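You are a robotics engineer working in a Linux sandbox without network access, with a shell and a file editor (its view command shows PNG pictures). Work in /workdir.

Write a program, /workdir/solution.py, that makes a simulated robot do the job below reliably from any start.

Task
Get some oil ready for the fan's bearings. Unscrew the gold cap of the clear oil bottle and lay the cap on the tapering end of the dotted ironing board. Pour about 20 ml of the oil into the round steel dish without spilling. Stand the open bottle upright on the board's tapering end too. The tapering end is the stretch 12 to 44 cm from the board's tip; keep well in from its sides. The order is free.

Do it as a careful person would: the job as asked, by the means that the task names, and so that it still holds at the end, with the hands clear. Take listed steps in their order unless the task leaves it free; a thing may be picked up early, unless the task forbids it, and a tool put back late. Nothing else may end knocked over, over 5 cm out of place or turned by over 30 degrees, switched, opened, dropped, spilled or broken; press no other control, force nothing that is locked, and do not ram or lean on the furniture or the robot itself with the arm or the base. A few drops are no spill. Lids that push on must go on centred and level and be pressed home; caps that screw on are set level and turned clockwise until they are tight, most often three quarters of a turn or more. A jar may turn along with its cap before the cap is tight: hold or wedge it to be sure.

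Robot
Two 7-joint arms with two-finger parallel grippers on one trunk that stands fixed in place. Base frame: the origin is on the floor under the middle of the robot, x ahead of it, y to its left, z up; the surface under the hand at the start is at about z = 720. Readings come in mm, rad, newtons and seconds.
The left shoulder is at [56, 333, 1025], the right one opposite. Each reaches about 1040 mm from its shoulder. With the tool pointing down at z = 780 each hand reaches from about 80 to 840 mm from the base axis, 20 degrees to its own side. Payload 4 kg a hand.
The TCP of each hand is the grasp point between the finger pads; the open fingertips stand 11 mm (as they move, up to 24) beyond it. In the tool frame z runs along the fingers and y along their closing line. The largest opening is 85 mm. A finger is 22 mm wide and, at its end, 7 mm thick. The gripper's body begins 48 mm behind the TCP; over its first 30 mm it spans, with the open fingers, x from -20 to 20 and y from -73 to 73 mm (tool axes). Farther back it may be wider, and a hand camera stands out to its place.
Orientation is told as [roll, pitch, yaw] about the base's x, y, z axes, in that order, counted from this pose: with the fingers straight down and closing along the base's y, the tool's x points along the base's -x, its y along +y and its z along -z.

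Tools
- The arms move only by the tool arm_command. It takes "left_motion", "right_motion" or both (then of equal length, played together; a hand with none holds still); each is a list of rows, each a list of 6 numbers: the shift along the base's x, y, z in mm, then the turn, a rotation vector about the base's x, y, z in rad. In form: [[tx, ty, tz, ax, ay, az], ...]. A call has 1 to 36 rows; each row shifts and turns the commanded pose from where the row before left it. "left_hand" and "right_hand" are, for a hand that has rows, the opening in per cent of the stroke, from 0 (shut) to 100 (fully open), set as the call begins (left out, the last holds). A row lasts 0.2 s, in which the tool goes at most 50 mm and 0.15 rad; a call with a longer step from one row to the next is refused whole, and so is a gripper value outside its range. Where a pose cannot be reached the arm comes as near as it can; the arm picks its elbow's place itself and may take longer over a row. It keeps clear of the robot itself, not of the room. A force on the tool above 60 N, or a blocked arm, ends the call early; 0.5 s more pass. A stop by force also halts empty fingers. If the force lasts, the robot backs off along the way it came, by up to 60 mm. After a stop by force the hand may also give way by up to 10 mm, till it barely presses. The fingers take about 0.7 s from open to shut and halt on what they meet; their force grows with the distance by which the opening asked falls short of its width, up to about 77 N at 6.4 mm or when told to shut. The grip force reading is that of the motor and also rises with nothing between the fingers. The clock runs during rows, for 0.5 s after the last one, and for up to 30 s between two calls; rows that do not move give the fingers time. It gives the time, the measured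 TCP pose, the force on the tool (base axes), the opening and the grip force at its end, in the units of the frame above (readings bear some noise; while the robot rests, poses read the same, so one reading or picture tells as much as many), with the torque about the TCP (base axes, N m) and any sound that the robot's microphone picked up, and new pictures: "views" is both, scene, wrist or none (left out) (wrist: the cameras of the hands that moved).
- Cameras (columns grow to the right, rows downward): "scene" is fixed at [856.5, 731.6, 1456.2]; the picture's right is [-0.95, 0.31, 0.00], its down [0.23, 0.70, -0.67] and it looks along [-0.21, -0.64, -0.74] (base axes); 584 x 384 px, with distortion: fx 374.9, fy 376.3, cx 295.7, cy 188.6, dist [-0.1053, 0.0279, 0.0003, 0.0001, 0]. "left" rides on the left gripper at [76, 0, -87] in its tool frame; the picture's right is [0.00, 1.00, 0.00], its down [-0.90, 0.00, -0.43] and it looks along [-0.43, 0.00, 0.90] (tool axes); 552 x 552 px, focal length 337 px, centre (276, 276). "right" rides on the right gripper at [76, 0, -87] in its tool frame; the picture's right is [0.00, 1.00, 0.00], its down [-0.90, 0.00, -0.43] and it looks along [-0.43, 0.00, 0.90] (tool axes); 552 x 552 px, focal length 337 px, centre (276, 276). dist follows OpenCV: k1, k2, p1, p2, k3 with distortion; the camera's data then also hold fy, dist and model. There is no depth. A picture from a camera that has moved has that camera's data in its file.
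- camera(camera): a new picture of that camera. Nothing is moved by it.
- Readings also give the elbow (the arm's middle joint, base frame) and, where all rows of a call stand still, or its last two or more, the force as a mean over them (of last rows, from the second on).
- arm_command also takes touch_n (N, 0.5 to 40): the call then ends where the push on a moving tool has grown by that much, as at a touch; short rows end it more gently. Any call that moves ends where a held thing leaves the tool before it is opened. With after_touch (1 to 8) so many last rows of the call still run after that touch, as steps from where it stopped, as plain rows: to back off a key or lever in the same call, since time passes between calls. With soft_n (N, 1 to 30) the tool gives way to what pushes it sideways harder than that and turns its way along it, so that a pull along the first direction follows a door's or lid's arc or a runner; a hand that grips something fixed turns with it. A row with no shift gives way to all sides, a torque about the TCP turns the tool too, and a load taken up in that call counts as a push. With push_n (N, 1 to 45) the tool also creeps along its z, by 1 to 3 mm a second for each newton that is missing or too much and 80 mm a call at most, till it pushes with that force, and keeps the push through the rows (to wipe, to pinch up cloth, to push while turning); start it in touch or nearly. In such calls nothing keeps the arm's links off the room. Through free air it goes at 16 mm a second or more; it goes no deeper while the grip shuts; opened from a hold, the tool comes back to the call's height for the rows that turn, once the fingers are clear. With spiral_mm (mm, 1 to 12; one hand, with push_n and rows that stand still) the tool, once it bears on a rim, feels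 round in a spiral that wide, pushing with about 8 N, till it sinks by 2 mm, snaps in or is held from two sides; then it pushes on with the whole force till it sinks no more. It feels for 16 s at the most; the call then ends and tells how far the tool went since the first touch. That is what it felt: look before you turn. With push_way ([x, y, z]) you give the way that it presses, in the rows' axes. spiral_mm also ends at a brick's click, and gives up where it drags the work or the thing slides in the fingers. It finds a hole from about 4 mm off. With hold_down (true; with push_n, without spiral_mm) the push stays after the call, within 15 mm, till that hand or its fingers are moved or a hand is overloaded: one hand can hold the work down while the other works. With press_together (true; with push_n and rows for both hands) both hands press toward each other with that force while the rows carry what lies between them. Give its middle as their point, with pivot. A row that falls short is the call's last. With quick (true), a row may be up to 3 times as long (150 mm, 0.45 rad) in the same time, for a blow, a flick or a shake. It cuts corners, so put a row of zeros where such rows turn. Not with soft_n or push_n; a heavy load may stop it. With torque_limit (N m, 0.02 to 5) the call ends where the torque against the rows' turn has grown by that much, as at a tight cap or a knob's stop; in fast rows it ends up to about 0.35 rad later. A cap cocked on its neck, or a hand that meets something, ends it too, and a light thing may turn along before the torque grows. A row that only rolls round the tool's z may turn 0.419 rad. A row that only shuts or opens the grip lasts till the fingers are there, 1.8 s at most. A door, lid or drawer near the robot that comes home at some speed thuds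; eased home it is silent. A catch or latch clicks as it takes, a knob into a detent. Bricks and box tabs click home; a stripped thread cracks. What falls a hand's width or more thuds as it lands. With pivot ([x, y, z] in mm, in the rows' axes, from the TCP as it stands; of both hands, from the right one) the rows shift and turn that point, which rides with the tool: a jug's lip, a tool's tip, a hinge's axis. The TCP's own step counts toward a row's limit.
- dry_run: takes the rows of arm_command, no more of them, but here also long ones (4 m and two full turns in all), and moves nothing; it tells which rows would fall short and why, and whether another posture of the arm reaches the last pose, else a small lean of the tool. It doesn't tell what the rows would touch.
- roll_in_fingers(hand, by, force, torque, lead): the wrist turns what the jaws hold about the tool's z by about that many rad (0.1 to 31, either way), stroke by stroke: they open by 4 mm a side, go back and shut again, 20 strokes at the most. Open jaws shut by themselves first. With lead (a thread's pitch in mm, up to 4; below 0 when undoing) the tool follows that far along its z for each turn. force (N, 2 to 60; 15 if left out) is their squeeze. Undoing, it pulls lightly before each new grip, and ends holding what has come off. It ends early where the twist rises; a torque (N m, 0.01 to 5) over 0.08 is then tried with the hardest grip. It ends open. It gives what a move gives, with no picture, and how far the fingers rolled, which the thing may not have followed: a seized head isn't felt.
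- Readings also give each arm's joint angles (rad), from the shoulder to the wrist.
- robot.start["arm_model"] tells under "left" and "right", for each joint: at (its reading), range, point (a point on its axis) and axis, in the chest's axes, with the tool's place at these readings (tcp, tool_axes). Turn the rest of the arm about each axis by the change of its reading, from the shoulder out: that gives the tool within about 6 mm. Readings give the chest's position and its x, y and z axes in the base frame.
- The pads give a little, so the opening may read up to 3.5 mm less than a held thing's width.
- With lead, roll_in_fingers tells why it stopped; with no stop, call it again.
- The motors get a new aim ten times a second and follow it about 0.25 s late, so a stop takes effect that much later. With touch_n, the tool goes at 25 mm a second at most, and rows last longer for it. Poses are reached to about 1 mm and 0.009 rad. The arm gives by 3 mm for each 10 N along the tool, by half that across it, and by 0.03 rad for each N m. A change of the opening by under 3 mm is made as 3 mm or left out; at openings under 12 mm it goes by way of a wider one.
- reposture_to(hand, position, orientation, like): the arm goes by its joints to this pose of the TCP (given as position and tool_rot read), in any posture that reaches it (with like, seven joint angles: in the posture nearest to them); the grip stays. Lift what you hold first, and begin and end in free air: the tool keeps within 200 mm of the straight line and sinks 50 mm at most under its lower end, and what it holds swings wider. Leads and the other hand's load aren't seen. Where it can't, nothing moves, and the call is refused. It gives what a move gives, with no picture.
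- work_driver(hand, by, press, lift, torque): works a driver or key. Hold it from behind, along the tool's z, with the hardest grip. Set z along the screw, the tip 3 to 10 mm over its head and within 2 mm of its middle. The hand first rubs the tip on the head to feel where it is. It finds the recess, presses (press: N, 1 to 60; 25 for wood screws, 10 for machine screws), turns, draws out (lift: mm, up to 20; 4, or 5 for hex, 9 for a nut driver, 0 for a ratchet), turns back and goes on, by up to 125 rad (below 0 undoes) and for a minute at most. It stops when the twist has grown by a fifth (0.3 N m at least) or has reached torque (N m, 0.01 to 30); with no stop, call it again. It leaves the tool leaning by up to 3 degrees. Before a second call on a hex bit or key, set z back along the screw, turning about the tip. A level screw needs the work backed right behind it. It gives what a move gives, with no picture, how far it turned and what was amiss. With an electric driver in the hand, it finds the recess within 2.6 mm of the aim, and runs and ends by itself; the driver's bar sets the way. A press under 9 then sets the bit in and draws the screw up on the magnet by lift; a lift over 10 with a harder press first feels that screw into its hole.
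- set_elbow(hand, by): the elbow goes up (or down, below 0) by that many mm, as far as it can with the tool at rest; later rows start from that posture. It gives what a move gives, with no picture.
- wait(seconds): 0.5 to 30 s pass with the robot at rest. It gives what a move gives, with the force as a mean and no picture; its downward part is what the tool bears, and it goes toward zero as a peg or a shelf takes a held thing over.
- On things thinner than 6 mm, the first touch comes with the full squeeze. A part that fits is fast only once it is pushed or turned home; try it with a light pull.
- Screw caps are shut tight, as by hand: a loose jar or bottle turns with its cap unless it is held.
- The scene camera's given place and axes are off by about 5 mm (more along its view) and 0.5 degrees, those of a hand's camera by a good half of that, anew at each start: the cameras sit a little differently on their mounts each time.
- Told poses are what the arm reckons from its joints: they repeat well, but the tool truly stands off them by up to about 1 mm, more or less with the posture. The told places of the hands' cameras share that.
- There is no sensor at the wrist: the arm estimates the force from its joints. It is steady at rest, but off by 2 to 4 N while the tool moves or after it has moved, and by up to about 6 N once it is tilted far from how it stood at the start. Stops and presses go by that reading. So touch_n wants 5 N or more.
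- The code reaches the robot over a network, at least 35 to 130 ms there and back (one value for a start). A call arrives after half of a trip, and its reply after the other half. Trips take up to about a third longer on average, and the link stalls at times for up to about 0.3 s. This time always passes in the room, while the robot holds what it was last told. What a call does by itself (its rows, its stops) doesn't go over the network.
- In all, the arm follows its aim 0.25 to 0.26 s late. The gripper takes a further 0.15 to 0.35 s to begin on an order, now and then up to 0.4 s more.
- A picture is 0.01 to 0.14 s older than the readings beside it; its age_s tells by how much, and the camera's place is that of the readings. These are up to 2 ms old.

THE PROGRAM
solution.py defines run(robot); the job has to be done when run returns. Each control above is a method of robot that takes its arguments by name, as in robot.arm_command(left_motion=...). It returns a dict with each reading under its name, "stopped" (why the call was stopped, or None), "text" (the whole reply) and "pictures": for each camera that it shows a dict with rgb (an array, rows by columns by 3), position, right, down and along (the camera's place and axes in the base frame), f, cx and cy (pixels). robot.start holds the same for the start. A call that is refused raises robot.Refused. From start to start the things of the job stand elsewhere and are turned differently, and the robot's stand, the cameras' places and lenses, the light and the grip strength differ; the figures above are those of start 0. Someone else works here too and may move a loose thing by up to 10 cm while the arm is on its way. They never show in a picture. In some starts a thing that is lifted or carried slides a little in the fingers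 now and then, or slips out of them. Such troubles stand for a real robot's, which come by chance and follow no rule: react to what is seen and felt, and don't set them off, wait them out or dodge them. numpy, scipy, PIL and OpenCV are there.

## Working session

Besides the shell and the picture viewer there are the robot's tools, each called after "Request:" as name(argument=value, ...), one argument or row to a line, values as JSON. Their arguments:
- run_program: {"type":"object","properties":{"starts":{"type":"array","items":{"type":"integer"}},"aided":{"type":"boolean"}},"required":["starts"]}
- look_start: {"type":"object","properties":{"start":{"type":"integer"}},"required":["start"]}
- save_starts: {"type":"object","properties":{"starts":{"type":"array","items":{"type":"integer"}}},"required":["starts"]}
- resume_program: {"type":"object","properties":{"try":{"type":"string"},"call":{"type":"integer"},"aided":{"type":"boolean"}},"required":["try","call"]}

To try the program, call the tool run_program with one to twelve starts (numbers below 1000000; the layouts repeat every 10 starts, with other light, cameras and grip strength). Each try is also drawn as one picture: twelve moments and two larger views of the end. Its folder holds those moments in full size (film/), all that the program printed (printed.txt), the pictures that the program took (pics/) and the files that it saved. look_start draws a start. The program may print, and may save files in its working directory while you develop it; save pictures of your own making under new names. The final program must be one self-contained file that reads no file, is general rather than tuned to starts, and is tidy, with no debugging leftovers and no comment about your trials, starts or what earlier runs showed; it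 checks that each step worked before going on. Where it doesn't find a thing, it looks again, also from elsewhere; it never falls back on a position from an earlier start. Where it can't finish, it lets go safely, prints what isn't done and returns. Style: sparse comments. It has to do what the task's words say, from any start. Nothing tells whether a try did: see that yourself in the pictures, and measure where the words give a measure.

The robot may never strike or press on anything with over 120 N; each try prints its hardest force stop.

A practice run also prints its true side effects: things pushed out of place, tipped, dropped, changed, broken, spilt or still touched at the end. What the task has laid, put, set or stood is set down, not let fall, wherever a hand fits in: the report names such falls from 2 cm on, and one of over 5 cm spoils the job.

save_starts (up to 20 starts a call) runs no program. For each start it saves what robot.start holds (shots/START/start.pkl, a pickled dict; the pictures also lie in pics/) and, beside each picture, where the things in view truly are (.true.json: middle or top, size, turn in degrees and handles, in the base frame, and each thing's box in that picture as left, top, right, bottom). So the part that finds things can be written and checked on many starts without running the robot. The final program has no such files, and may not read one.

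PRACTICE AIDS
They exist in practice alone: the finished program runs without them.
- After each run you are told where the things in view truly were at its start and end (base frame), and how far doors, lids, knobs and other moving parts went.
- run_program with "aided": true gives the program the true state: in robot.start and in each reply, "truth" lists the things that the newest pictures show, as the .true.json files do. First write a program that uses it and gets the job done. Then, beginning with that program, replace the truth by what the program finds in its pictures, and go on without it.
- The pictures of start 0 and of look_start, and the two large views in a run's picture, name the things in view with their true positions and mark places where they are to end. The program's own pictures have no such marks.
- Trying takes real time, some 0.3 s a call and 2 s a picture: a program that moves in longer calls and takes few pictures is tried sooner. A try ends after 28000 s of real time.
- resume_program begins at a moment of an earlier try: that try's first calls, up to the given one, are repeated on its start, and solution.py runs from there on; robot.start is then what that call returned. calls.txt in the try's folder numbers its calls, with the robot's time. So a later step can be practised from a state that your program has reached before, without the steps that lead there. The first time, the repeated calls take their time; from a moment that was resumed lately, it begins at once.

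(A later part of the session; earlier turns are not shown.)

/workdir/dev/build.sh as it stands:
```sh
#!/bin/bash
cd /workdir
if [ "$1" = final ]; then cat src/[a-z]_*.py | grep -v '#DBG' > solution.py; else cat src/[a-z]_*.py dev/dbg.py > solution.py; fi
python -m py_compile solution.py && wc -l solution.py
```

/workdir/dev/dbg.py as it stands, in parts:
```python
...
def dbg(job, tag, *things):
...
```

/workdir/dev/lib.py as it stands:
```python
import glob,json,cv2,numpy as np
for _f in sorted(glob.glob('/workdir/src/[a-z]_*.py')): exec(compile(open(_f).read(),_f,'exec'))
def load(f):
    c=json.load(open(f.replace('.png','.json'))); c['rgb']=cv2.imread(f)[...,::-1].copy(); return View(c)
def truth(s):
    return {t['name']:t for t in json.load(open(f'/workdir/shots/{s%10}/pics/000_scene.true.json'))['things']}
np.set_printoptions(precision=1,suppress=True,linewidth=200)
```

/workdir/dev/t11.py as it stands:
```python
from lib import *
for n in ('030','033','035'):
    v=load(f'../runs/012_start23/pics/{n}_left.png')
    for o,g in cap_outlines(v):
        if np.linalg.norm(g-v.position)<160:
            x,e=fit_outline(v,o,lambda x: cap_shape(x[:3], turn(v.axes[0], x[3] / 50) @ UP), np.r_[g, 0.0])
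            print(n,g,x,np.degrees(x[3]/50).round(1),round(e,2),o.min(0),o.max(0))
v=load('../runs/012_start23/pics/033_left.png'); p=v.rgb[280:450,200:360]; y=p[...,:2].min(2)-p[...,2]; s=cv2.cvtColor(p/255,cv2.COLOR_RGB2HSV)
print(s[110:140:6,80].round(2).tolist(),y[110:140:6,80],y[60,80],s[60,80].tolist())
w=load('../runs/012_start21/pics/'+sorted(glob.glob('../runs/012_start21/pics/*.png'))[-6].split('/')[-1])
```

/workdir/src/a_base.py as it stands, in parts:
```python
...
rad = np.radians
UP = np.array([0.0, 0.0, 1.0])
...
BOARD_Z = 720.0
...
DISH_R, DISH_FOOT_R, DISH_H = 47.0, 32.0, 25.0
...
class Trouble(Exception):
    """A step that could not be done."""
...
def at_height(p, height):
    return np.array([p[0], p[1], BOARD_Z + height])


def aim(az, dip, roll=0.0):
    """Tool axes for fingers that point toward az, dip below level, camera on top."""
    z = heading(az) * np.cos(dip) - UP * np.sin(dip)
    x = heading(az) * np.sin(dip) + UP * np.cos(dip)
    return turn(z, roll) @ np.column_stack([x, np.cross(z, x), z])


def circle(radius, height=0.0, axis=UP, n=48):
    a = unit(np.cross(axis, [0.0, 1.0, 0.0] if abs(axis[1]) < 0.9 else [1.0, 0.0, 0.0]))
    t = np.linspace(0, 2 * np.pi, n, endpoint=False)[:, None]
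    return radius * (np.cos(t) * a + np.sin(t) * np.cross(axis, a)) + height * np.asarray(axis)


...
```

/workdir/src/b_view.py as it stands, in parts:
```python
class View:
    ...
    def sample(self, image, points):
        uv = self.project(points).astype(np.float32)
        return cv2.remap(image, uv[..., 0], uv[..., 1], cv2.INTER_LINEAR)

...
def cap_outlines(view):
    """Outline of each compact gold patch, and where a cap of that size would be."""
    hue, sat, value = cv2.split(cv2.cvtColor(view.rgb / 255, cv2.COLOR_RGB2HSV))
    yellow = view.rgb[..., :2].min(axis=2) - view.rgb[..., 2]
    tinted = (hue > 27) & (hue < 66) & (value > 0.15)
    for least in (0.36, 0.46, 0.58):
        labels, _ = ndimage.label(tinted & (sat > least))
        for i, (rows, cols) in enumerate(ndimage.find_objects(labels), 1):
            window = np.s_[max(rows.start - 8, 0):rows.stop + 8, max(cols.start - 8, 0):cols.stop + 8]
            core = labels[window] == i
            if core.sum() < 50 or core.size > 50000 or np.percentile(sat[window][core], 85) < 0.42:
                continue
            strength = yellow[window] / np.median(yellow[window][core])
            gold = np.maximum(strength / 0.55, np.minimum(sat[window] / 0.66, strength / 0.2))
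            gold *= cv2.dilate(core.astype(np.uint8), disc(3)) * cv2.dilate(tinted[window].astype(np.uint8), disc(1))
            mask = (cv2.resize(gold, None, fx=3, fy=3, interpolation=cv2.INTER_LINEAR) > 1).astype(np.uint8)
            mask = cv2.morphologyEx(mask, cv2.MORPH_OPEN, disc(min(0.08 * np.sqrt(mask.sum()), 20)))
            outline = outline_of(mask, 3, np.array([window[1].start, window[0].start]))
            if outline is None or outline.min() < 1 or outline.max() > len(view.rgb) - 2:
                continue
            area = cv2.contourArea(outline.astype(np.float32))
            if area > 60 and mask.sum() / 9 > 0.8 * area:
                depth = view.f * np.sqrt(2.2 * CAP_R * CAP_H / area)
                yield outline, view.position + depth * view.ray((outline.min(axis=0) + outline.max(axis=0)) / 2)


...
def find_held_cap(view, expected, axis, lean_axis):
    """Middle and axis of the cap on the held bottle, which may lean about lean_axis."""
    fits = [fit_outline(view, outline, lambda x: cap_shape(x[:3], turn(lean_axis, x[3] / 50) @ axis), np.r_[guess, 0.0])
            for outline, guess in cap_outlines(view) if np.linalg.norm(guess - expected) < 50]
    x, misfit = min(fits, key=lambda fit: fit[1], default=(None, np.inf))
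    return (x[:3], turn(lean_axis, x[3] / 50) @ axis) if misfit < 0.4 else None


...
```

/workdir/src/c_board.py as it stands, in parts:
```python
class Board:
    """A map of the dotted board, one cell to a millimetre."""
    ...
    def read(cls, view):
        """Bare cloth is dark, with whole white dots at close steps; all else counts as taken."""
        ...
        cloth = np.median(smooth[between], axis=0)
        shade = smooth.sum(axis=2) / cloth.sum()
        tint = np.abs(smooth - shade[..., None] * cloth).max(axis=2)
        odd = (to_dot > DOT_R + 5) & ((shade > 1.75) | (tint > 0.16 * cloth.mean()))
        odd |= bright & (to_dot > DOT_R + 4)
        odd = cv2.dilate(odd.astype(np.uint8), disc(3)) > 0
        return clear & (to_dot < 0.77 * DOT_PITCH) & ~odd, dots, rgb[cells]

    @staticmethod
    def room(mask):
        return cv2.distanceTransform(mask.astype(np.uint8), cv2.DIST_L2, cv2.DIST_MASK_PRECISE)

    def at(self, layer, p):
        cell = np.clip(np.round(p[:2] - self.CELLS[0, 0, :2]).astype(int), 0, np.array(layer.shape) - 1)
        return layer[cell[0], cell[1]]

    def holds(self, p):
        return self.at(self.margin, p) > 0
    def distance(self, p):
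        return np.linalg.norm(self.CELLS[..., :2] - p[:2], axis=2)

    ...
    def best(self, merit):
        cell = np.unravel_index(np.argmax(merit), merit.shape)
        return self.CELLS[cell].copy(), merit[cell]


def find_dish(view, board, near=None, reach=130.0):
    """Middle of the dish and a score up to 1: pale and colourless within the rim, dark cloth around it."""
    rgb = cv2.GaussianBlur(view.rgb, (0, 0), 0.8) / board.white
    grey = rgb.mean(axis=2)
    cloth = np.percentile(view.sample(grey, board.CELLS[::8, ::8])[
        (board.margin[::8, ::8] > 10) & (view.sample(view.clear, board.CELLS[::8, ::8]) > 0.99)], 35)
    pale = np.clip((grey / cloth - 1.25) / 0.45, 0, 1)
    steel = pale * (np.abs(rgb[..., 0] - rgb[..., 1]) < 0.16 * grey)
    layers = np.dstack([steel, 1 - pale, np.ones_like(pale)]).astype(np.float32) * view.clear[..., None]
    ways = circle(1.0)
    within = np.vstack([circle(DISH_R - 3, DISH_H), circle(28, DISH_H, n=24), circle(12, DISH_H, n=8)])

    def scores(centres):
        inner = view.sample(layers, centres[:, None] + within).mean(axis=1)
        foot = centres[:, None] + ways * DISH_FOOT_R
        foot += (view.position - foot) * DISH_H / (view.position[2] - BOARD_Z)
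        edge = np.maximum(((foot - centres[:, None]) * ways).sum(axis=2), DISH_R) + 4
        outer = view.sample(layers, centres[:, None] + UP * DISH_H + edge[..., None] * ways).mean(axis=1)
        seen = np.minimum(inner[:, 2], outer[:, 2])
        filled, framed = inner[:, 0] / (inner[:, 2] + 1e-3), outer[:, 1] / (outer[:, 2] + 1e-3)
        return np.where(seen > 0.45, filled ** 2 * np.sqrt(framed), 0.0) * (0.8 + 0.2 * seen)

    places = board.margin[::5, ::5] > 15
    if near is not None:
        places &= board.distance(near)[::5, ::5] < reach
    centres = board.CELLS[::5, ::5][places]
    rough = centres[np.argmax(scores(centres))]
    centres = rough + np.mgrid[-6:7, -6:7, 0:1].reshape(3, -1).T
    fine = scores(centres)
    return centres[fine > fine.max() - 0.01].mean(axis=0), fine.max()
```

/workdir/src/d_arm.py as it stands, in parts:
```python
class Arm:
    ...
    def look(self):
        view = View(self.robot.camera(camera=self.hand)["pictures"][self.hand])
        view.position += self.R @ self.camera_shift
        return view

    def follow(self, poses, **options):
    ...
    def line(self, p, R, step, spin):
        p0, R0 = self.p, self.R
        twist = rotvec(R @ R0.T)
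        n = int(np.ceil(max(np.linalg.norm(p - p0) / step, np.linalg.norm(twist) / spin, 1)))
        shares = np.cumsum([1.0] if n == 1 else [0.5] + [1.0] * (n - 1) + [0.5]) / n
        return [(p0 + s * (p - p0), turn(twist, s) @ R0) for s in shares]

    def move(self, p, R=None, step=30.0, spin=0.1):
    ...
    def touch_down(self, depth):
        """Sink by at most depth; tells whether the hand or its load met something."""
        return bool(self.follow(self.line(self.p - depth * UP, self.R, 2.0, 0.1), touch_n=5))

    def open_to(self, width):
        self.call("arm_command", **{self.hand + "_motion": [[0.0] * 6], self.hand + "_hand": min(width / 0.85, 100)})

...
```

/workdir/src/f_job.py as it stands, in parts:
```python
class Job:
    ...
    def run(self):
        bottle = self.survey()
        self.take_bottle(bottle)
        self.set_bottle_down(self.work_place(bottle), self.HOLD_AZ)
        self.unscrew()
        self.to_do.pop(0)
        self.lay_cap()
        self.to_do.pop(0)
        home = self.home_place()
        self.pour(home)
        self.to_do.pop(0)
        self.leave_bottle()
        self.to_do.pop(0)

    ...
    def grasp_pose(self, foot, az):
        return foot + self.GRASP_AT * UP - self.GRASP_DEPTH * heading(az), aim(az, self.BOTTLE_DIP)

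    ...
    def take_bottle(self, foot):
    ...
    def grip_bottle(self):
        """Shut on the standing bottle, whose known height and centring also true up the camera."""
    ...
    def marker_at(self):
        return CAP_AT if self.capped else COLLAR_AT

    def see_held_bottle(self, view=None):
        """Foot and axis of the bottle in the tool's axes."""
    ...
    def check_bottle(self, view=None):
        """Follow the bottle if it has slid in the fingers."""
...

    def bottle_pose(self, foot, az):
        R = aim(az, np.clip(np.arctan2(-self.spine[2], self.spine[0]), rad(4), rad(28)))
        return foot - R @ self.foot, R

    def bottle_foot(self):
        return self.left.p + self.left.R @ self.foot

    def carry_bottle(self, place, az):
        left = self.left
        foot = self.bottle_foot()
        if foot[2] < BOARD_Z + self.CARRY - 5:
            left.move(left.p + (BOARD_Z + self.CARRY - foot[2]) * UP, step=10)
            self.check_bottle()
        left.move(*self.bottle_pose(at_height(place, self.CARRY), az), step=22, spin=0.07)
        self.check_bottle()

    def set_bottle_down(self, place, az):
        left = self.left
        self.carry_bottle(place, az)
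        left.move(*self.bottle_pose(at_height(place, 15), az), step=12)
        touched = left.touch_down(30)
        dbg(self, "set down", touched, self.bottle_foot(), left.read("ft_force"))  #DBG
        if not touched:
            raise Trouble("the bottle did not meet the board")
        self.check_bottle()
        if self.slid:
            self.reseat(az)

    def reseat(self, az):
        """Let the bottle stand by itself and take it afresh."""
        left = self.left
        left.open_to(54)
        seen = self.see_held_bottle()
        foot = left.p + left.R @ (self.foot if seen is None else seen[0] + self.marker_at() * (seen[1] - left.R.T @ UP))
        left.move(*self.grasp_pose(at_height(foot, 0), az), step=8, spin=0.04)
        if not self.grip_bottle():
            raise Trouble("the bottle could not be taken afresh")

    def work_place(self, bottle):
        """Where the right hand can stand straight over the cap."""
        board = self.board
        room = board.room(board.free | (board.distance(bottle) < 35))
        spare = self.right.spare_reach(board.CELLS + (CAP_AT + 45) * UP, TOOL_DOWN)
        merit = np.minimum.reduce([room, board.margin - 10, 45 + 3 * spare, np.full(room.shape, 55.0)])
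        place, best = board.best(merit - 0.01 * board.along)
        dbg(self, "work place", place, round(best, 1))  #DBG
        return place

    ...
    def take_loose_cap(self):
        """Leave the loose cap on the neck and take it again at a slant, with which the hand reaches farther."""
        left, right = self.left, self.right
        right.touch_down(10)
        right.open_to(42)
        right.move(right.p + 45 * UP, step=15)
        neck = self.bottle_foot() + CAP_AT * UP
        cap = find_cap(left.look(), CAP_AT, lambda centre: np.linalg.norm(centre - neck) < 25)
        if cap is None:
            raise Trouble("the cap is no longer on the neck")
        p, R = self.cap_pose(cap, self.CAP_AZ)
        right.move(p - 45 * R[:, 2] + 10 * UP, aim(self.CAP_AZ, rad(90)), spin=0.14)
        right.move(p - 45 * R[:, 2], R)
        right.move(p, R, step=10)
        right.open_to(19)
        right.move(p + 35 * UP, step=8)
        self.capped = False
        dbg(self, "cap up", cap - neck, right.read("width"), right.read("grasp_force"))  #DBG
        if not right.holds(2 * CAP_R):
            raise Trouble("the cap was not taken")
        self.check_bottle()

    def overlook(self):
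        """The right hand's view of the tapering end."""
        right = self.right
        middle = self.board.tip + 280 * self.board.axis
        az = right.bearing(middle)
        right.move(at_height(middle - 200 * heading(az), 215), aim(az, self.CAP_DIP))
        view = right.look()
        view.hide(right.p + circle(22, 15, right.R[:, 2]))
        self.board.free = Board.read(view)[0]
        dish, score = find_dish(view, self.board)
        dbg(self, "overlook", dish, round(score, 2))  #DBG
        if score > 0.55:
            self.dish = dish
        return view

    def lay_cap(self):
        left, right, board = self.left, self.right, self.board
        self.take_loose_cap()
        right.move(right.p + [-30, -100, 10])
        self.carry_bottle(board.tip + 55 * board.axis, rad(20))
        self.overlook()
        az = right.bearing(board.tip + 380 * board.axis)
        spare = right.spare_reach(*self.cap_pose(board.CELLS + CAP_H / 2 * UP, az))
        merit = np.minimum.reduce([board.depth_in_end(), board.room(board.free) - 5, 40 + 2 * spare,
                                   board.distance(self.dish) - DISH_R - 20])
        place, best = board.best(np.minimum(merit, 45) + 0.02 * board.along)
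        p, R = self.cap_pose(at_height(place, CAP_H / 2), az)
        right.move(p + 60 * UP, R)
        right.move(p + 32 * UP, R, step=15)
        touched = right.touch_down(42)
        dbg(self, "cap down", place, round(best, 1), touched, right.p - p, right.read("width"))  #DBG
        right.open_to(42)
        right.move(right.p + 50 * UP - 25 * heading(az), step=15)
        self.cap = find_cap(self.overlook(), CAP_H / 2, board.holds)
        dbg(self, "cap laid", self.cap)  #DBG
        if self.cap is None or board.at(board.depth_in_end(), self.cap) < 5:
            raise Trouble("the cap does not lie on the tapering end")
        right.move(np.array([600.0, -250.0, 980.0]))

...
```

View /workdir/dev/m2.png

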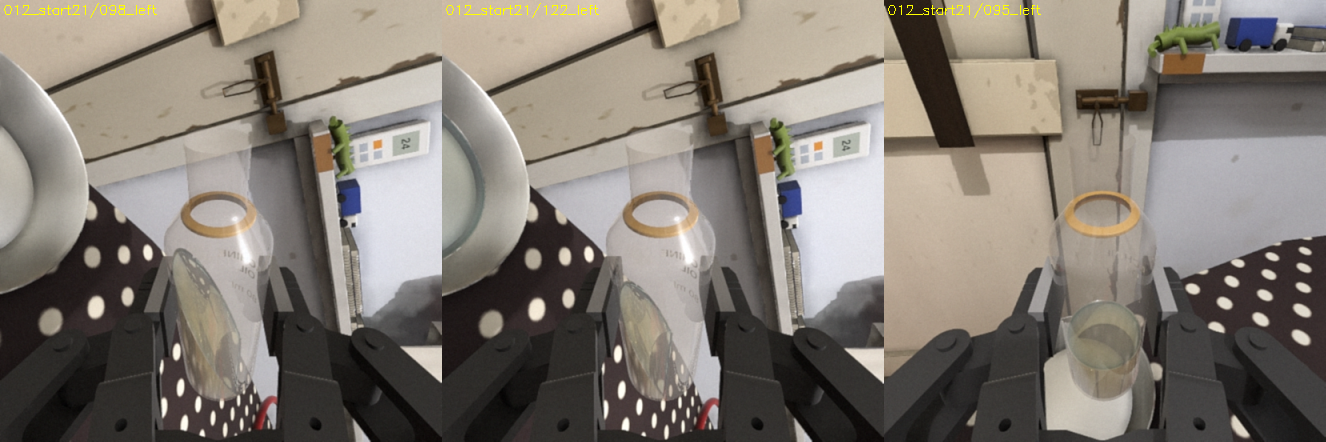

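```bash
cd /workdir/src; python - <<'E'
s=open('b_view.py').read()
s=s.replace("for least in (0.36, 0.46, 0.58):","for least, shaded in ((0.36, 0.68), (0.36, 0.5), (0.46, 0.58)):")
s=s.replace("np.minimum(sat[window] / 0.66, strength / 0.2)","np.minimum(sat[window] / shaded, strength / 0.18)")
s=s.replace("if np.linalg.norm(guess - expected) < 50]","if np.linalg.norm(guess - expected) < 70]")
s=s.replace("if misfit < 0.4 else None","if misfit < 0.35 else None")
open('b_view.py','w').write(s)
s=open('c_board.py').read()
a=s.index('def find_dish')
s=s[:a]+'''def find_dish(view, board, near=None, reach=130.0):
    """Middle of the dish and a score up to 1: pale and colourless within the rim, with an edge all round."""
    rgb = cv2.GaussianBlur(view.rgb / board.white.astype(np.float32), (0, 0), 0.8)
    grey = rgb.mean(axis=2)
    sparse = board.CELLS[::8, ::8]
    on_cloth = (board.margin[::8, ::8] > 10) & (view.sample(view.clear, sparse) > 0.99)
    if on_cloth.sum() < 20:
        return near, 0.0
    cloth = np.percentile(view.sample(grey, sparse)[on_cloth], 20)
    steel = np.clip((grey / cloth - 1.3) / 0.45, 0, 1) * (np.abs(rgb[..., 0] - rgb[..., 1]) < 0.16 * grey)
    layers = np.dstack([steel * view.clear, view.clear]).astype(np.float32)
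    colours = np.dstack([rgb, view.clear])
    ways = circle(1.0)
    within = np.vstack([circle(DISH_R - 4, DISH_H, n=36), circle(28, DISH_H, n=24), circle(12, DISH_H, n=8)])

    def scores(centres, gap):
        filled, seen = view.sample(layers, centres[:, None] + within).mean(axis=1).T
        foot = centres[:, None] + ways * DISH_FOOT_R
        foot += (view.position - foot) * DISH_H / (view.position[2] - BOARD_Z)
        edge = np.maximum(((foot - centres[:, None]) * ways).sum(axis=2), DISH_R)
        rim = centres[:, None] + UP * DISH_H
        inner = view.sample(colours, rim + (DISH_R - gap) * ways)
        outer = view.sample(colours, rim + (edge[..., None] + gap) * ways)
        both = (inner[..., 3] > 0.99) & (outer[..., 3] > 0.99)
        contrast = np.abs(inner - outer)[..., :3].max(axis=2) / (inner[..., :3].mean(axis=2) + 0.01)
        framed = (np.minimum(contrast / 0.3, 1) * both).sum(axis=1) / (both.sum(axis=1) + 2)
        return np.where(both.mean(axis=1) > 0.28, (filled / (seen + 1e-3)) ** 2 * framed, 0.0)

    places = board.margin[::4, ::4] > 15
    if near is not None:
        places &= board.distance(near)[::4, ::4] < reach
    centres = board.CELLS[::4, ::4][places]
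    if not len(centres):
        return near, 0.0
    rough = scores(centres, 4.0)
    centres = centres[np.argmax(rough)] + np.mgrid[-5:6, -5:6, 0:1].reshape(3, -1).T
    fine = scores(centres, 2.5)
    return centres[fine > fine.max() - 0.01].mean(axis=0), max(fine.max(), rough.max())


'''
open('c_board.py','w').write(s)
E
cd ../dev; python t11.py | head -8; cat > t12.py <<'E'
from lib import *
for run,s in (('012',21),('011',23),('010',4),('010',8),('010',5)):
    T=truth(s); d=np.array(T['steel parts dish']['centre'])
    fs=sorted(glob.glob(f'../runs/{run}_start{s}/pics/*.png'))[3:]
    B=Board([load(f) for f in fs[:2]]); out=[]
    for f in fs:
        v=load(f)
        if f.endswith('left.png') and f not in fs[:4]: v.clear[100:,200:350]=0
        x,e=find_dish(v,B)
        if e>0.3: out.append('%s %s %.2f'%(f.split('/')[-1][:5],(x-d)[:2].round().astype(int).tolist(),e))
    print(s,' | '.join(out))
E
python t12.py
```

```text
030 [674.4 107.1 849. ] [680.6 107.8 847.   -0.3] -0.4 0.12 [223.7 133.7] [336.7 268.3]
030 [674.  107.1 849.2] [680.5 107.8 847.   -0.6] -0.7 0.11 [223.7 133.7] [336.7 268.3]
030 [675.3 107.2 848.4] [681.  107.9 846.7  -0.6] -0.6 0.39 [223.7 135. ] [336.7 268.3]
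033 [669.4 107.2 851.5] [679.5 108.2 841.5 -29.7] -34.0 1.67 [225.3 299.3] [330.7 393.7]
033 [659.2 106.2 857.6] [661.  106.5 855.4  13.3] 15.2 0.19 [225. 299.] [331.3 424.7]
033 [702.2 107.  821.2] [690.  105.5 833.8 -44.6] -51.1 4.11 [240.3 298.7] [331.  370.3]
035 [ 674.6 -108.6  850.4] [ 672.7 -106.6  852.6   27.5] 31.5 0.45 [225.7 299. ] [330.7 400.7]
035 [ 667.8 -101.8  857.1] [ 669.3 -103.2  854.6   12.9] 14.8 0.13 [225. 299.] [331.7 425.3]
21 008_l [0, 2] 0.78 | 011_l [-1, 4] 0.81 | 014_l [114, -304] 0.37 | 018_l [134, -644] 0.61 | 021_l [128, -593] 0.87 | 023_l [124, -552] 0.66 | 025_l [124, -550] 0.86 | 035_l [-1, -507] 0.74 | 038_l [-5, -507] 0.82 | 042_r [-80, -522] 0.89 | 047_r [-74, -536] 0.73 | 056_l [-4, -505] 0.82 | 064_l [-4, -505] 0.83 | 067_l [-1, -506] 0.77 | 072_r [-3, -3] 0.79 | 081_r [-2, -2] 0.80 | 088_l [-2, 1] 0.62 | 090_l [-2, 1] 0.61 | 098_l [-4, -2] 0.79 | 112_l [-4, 2] 0.59 | 114_l [-4, 3] 0.60 | 122_l [-4, -2] 0.78 | 135_l [-3, 2] 0.61 | 137_l [-3, 2] 0.63 | 142_l [-3, 2] 0.75
23 008_l [1, -2] 0.91 | 011_l [3, -1] 0.89 | 014_l [126, -517] 0.36 | 019_l [4, 0] 0.86 | 021_l [5, 1] 0.81 | 023_l [6, 1] 0.80 | 025_l [2, 0] 0.81 | 028_l [3, 1] 0.77 | 030_l [3, 0] 0.79 | 032_l [3, -1] 0.81 | 035_l [-9, -420] 0.78 | 041_r [-88, -433] 0.82 | 046_r [-80, -445] 0.75 | 055_l [-13, -419] 0.80 | 063_l [-13, -420] 0.80 | 066_l [-9, -420] 0.76 | 071_r [6, 0] 0.91
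4 006_l [-5, -1] 0.91 | 009_l [-4, -2] 0.89 | 012_l [-1, -3] 0.72 | 014_l [-4, -2] 0.69 | 016_l [-3, -2] 0.70 | 018_l [-6, -5] 0.70 | 021_l [110, -182] 0.58 | 023_l [114, -570] 0.65 | 026_l [123, -186] 0.52 | 028_l [121, -181] 0.61 | 030_l [10, -500] 0.59 | 033_l [139, -553] 0.55 | 036_l [138, -552] 0.54
8 006_l [4, -3] 0.93 | 009_l [4, -2] 0.94 | 012_l [8, -2] 0.83 | 014_l [11, -1] 0.76 | 016_l [12, 0] 0.79 | 019_l [10, 0] 0.78 | 021_l [9, 0] 0.78 | 023_l [10, 0] 0.78 | 026_l [8, 0] 0.82 | 028_l [10, -1] 0.82 | 030_l [32, 4] 0.64
5 006_l [0, 0] 0.92 | 009_l [0, -1] 0.94 | 012_l [153, -544] 0.34 | 014_l [137, -561] 0.77 | 016_l [138, -530] 0.56 | 019_l [133, -507] 0.66 | 031_l [158, -484] 0.66
```

```bash
cd /workdir/src; python - <<'E'
s=open('c_board.py').read()
s=s.replace("""    layers = np.dstack([steel * view.clear, view.clear]).astype(np.float32)
""","""    layers = np.dstack([steel * view.clear, grey / cloth * view.clear, view.clear]).astype(np.float32)
""")
s=s.replace("filled, seen = view.sample","filled, shine, seen = view.sample")
s=s.replace("""        return np.where(both.mean(axis=1) > 0.28, (filled / (seen + 1e-3)) ** 2 * framed, 0.0)
""","""        seen += 1e-3
        return (both.mean(axis=1) > 0.28) * (filled / seen) ** 2 * framed * np.clip(shine / seen - 1.3, 0, 1)
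""")
s=s.replace("places = board.margin[::4, ::4] > 15","places = (board.margin[::4, ::4] > 22) & (board.along[::4, ::4] < 650)")
s=s.replace("""    @staticmethod
    def room(mask):""","""    def update(self, view):
        self.free = np.where(view.sample(view.clear, self.CELLS) > 0.99, self.read(view)[0], self.free)

    @staticmethod
    def room(mask):""")
open('c_board.py','w').write(s)

s=open('f_job.py').read()
a=s.index('    def bottle_pose'); b=s.index('    def work_place')
s=s[:a]+'''    def bottle_pose(self, foot, az):
        R = aim(az, np.clip(np.arctan2(-self.spine[2], self.spine[0]), rad(7), rad(30)))
        return foot - R @ self.foot, R

    def bottle_foot(self):
        return self.left.p + self.left.R @ self.foot

    def left_az(self):
        return np.arctan2(*self.left.R[1::-1, 2])

    def shift_bottle(self, foot, az, step):
        stopped = self.left.follow(self.left.line(*self.bottle_pose(foot, az), step, 0.08))
        dbg(self, "STOPPED", stopped) if stopped else None  #DBG
        self.check_bottle()

    def carry_bottle(self, place, az):
        """Bring the bottle over a place in stretches; where it slides, stand it down and take it afresh."""
        for _ in range(24):
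            foot = self.bottle_foot()
            way, twist = at_height(place, self.CARRY) - foot, az - self.left_az()
            if self.slid:
                self.rest_bottle()
            elif way[2] > 10:
                self.shift_bottle(at_height(foot, self.CARRY), self.left_az(), 10)
            elif np.linalg.norm(way) > 4 or abs(twist) > 0.03:
                share = 1 / np.ceil(max(np.linalg.norm(way), 1) / 170)
                self.shift_bottle(foot + share * way, az - (1 - share) * twist, 22)
            else:
                return
        raise Trouble("the bottle could not be carried")

    def rest_bottle(self):
        board, foot = self.board, self.bottle_foot()
        room = np.minimum(board.room(board.free), board.margin)
        place, _ = board.best(np.minimum(room, 32) - 0.15 * board.distance(foot))
        for _ in range(3):
            foot = self.bottle_foot()
            if np.linalg.norm((place - foot)[:2]) > 5:
                self.shift_bottle(at_height(foot, 35), self.left_az(), 10)
                self.shift_bottle(at_height(place, 35), self.left_az(), 20)
        self.lower_bottle()

    def lower_bottle(self):
        left = self.left
        foot = self.bottle_foot()
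        left.follow(left.line(*self.bottle_pose(at_height(foot, max(foot[2] - BOARD_Z, 4)), self.left_az()), 10, 0.05))
        touched = left.touch_down(self.bottle_foot()[2] - BOARD_Z + 12)
        self.check_bottle()
        dbg(self, "set down", touched, self.bottle_foot(), left.read("ft_force"))  #DBG
        if self.bottle_foot()[2] > BOARD_Z + 8:
            raise Trouble("the bottle did not meet the board")
        if self.slid:
            self.reseat()

    def set_bottle_down(self, place, az):
        self.carry_bottle(place, az)
        self.lower_bottle()

    def reseat(self):
        """Let the bottle stand by itself and take it afresh."""
        left = self.left
        left.open_to(46)
        left.open_to(60)
        self.spine = left.R.T @ UP
        seen = self.see_held_bottle()
        foot = left.p + left.R @ (self.foot if seen is None else seen[0] + self.marker_at() * (seen[1] - self.spine))
        left.move(*self.grasp_pose(at_height(foot, 0), self.left_az()), step=8, spin=0.04)
        if not self.grip_bottle():
            raise Trouble("the bottle could not be taken afresh")

'''+s[b:]
s=s.replace("""        self.take_bottle(bottle)
        self.set_bottle_down(self.work_place(bottle), self.HOLD_AZ)
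""","""        self.take_bottle(bottle)
        self.board.free |= (self.board.distance(bottle) < 35) | (self.board.distance(self.bottle_foot()) < 35)
        self.set_bottle_down(self.work_place(), self.HOLD_AZ)
""")
s=s.replace("def work_place(self, bottle):","def work_place(self):").replace("board.room(board.free | (board.distance(bottle) < 35))","board.room(board.free)")
s=s.replace("self.board.free = Board.read(view)[0]","self.board.update(view)")
s=s.replace("""        dbg(self, "cap up",""","""        right.look()  #DBG
        dbg(self, "cap up",""")
open('f_job.py','w').write(s)
E
cd ../dev; python t12.py; ./build.sh
```

```text
21 008_l [0, 2] 0.78 | 011_l [-1, 4] 0.81 | 014_l [114, -304] 0.37 | 018_l [125, -344] 0.33 | 035_l [140, -414] 0.52 | 038_l [129, -403] 0.76 | 042_r [-270, -414] 0.42 | 047_r [-268, -358] 0.31 | 056_l [130, -404] 0.76 | 064_l [129, -403] 0.76 | 067_l [141, -402] 0.51 | 072_r [-3, -3] 0.79 | 081_r [-2, -2] 0.80 | 088_l [-2, 1] 0.62 | 090_l [-2, 1] 0.61 | 098_l [-4, -2] 0.79 | 112_l [-4, 2] 0.59 | 114_l [-4, 3] 0.60 | 122_l [-4, -2] 0.78 | 135_l [-3, 2] 0.61 | 137_l [-3, 2] 0.63 | 142_l [-3, 2] 0.75
23 008_l [1, -2] 0.91 | 011_l [3, -1] 0.89 | 014_l [74, -246] 0.32 | 019_l [4, 0] 0.86 | 021_l [5, 1] 0.81 | 023_l [6, 1] 0.80 | 025_l [2, 0] 0.81 | 028_l [3, 1] 0.77 | 030_l [3, 0] 0.79 | 032_l [3, -1] 0.81 | 035_l [130, -314] 0.46 | 041_r [-282, -326] 0.39 | 046_r [-262, -157] 0.46 | 055_l [125, -314] 0.72 | 063_l [126, -316] 0.72 | 066_l [129, -329] 0.49 | 071_r [6, 0] 0.91
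4 006_l [-5, -1] 0.91 | 009_l [-4, -2] 0.89 | 012_l [-1, -3] 0.72 | 014_l [-4, -2] 0.69 | 016_l [-3, -2] 0.70 | 018_l [-6, -5] 0.70 | 021_l [110, -182] 0.58 | 023_l [109, -182] 0.58 | 026_l [123, -181] 0.54 | 028_l [121, -181] 0.57 | 030_l [152, -420] 0.36 | 036_l [82, -135] 0.30
8 006_l [4, -3] 0.93 | 009_l [4, -2] 0.94 | 012_l [8, -2] 0.83 | 014_l [11, -1] 0.76 | 016_l [12, 0] 0.79 | 019_l [10, 0] 0.78 | 021_l [9, 0] 0.78 | 023_l [10, 0] 0.78 | 026_l [8, 0] 0.82 | 028_l [10, -1] 0.82 | 030_l [32, 4] 0.64
5 006_l [0, 0] 0.92 | 009_l [0, -1] 0.94 | 014_l [82, -219] 0.35 | 031_l [149, -401] 0.33
946 solution.py
```

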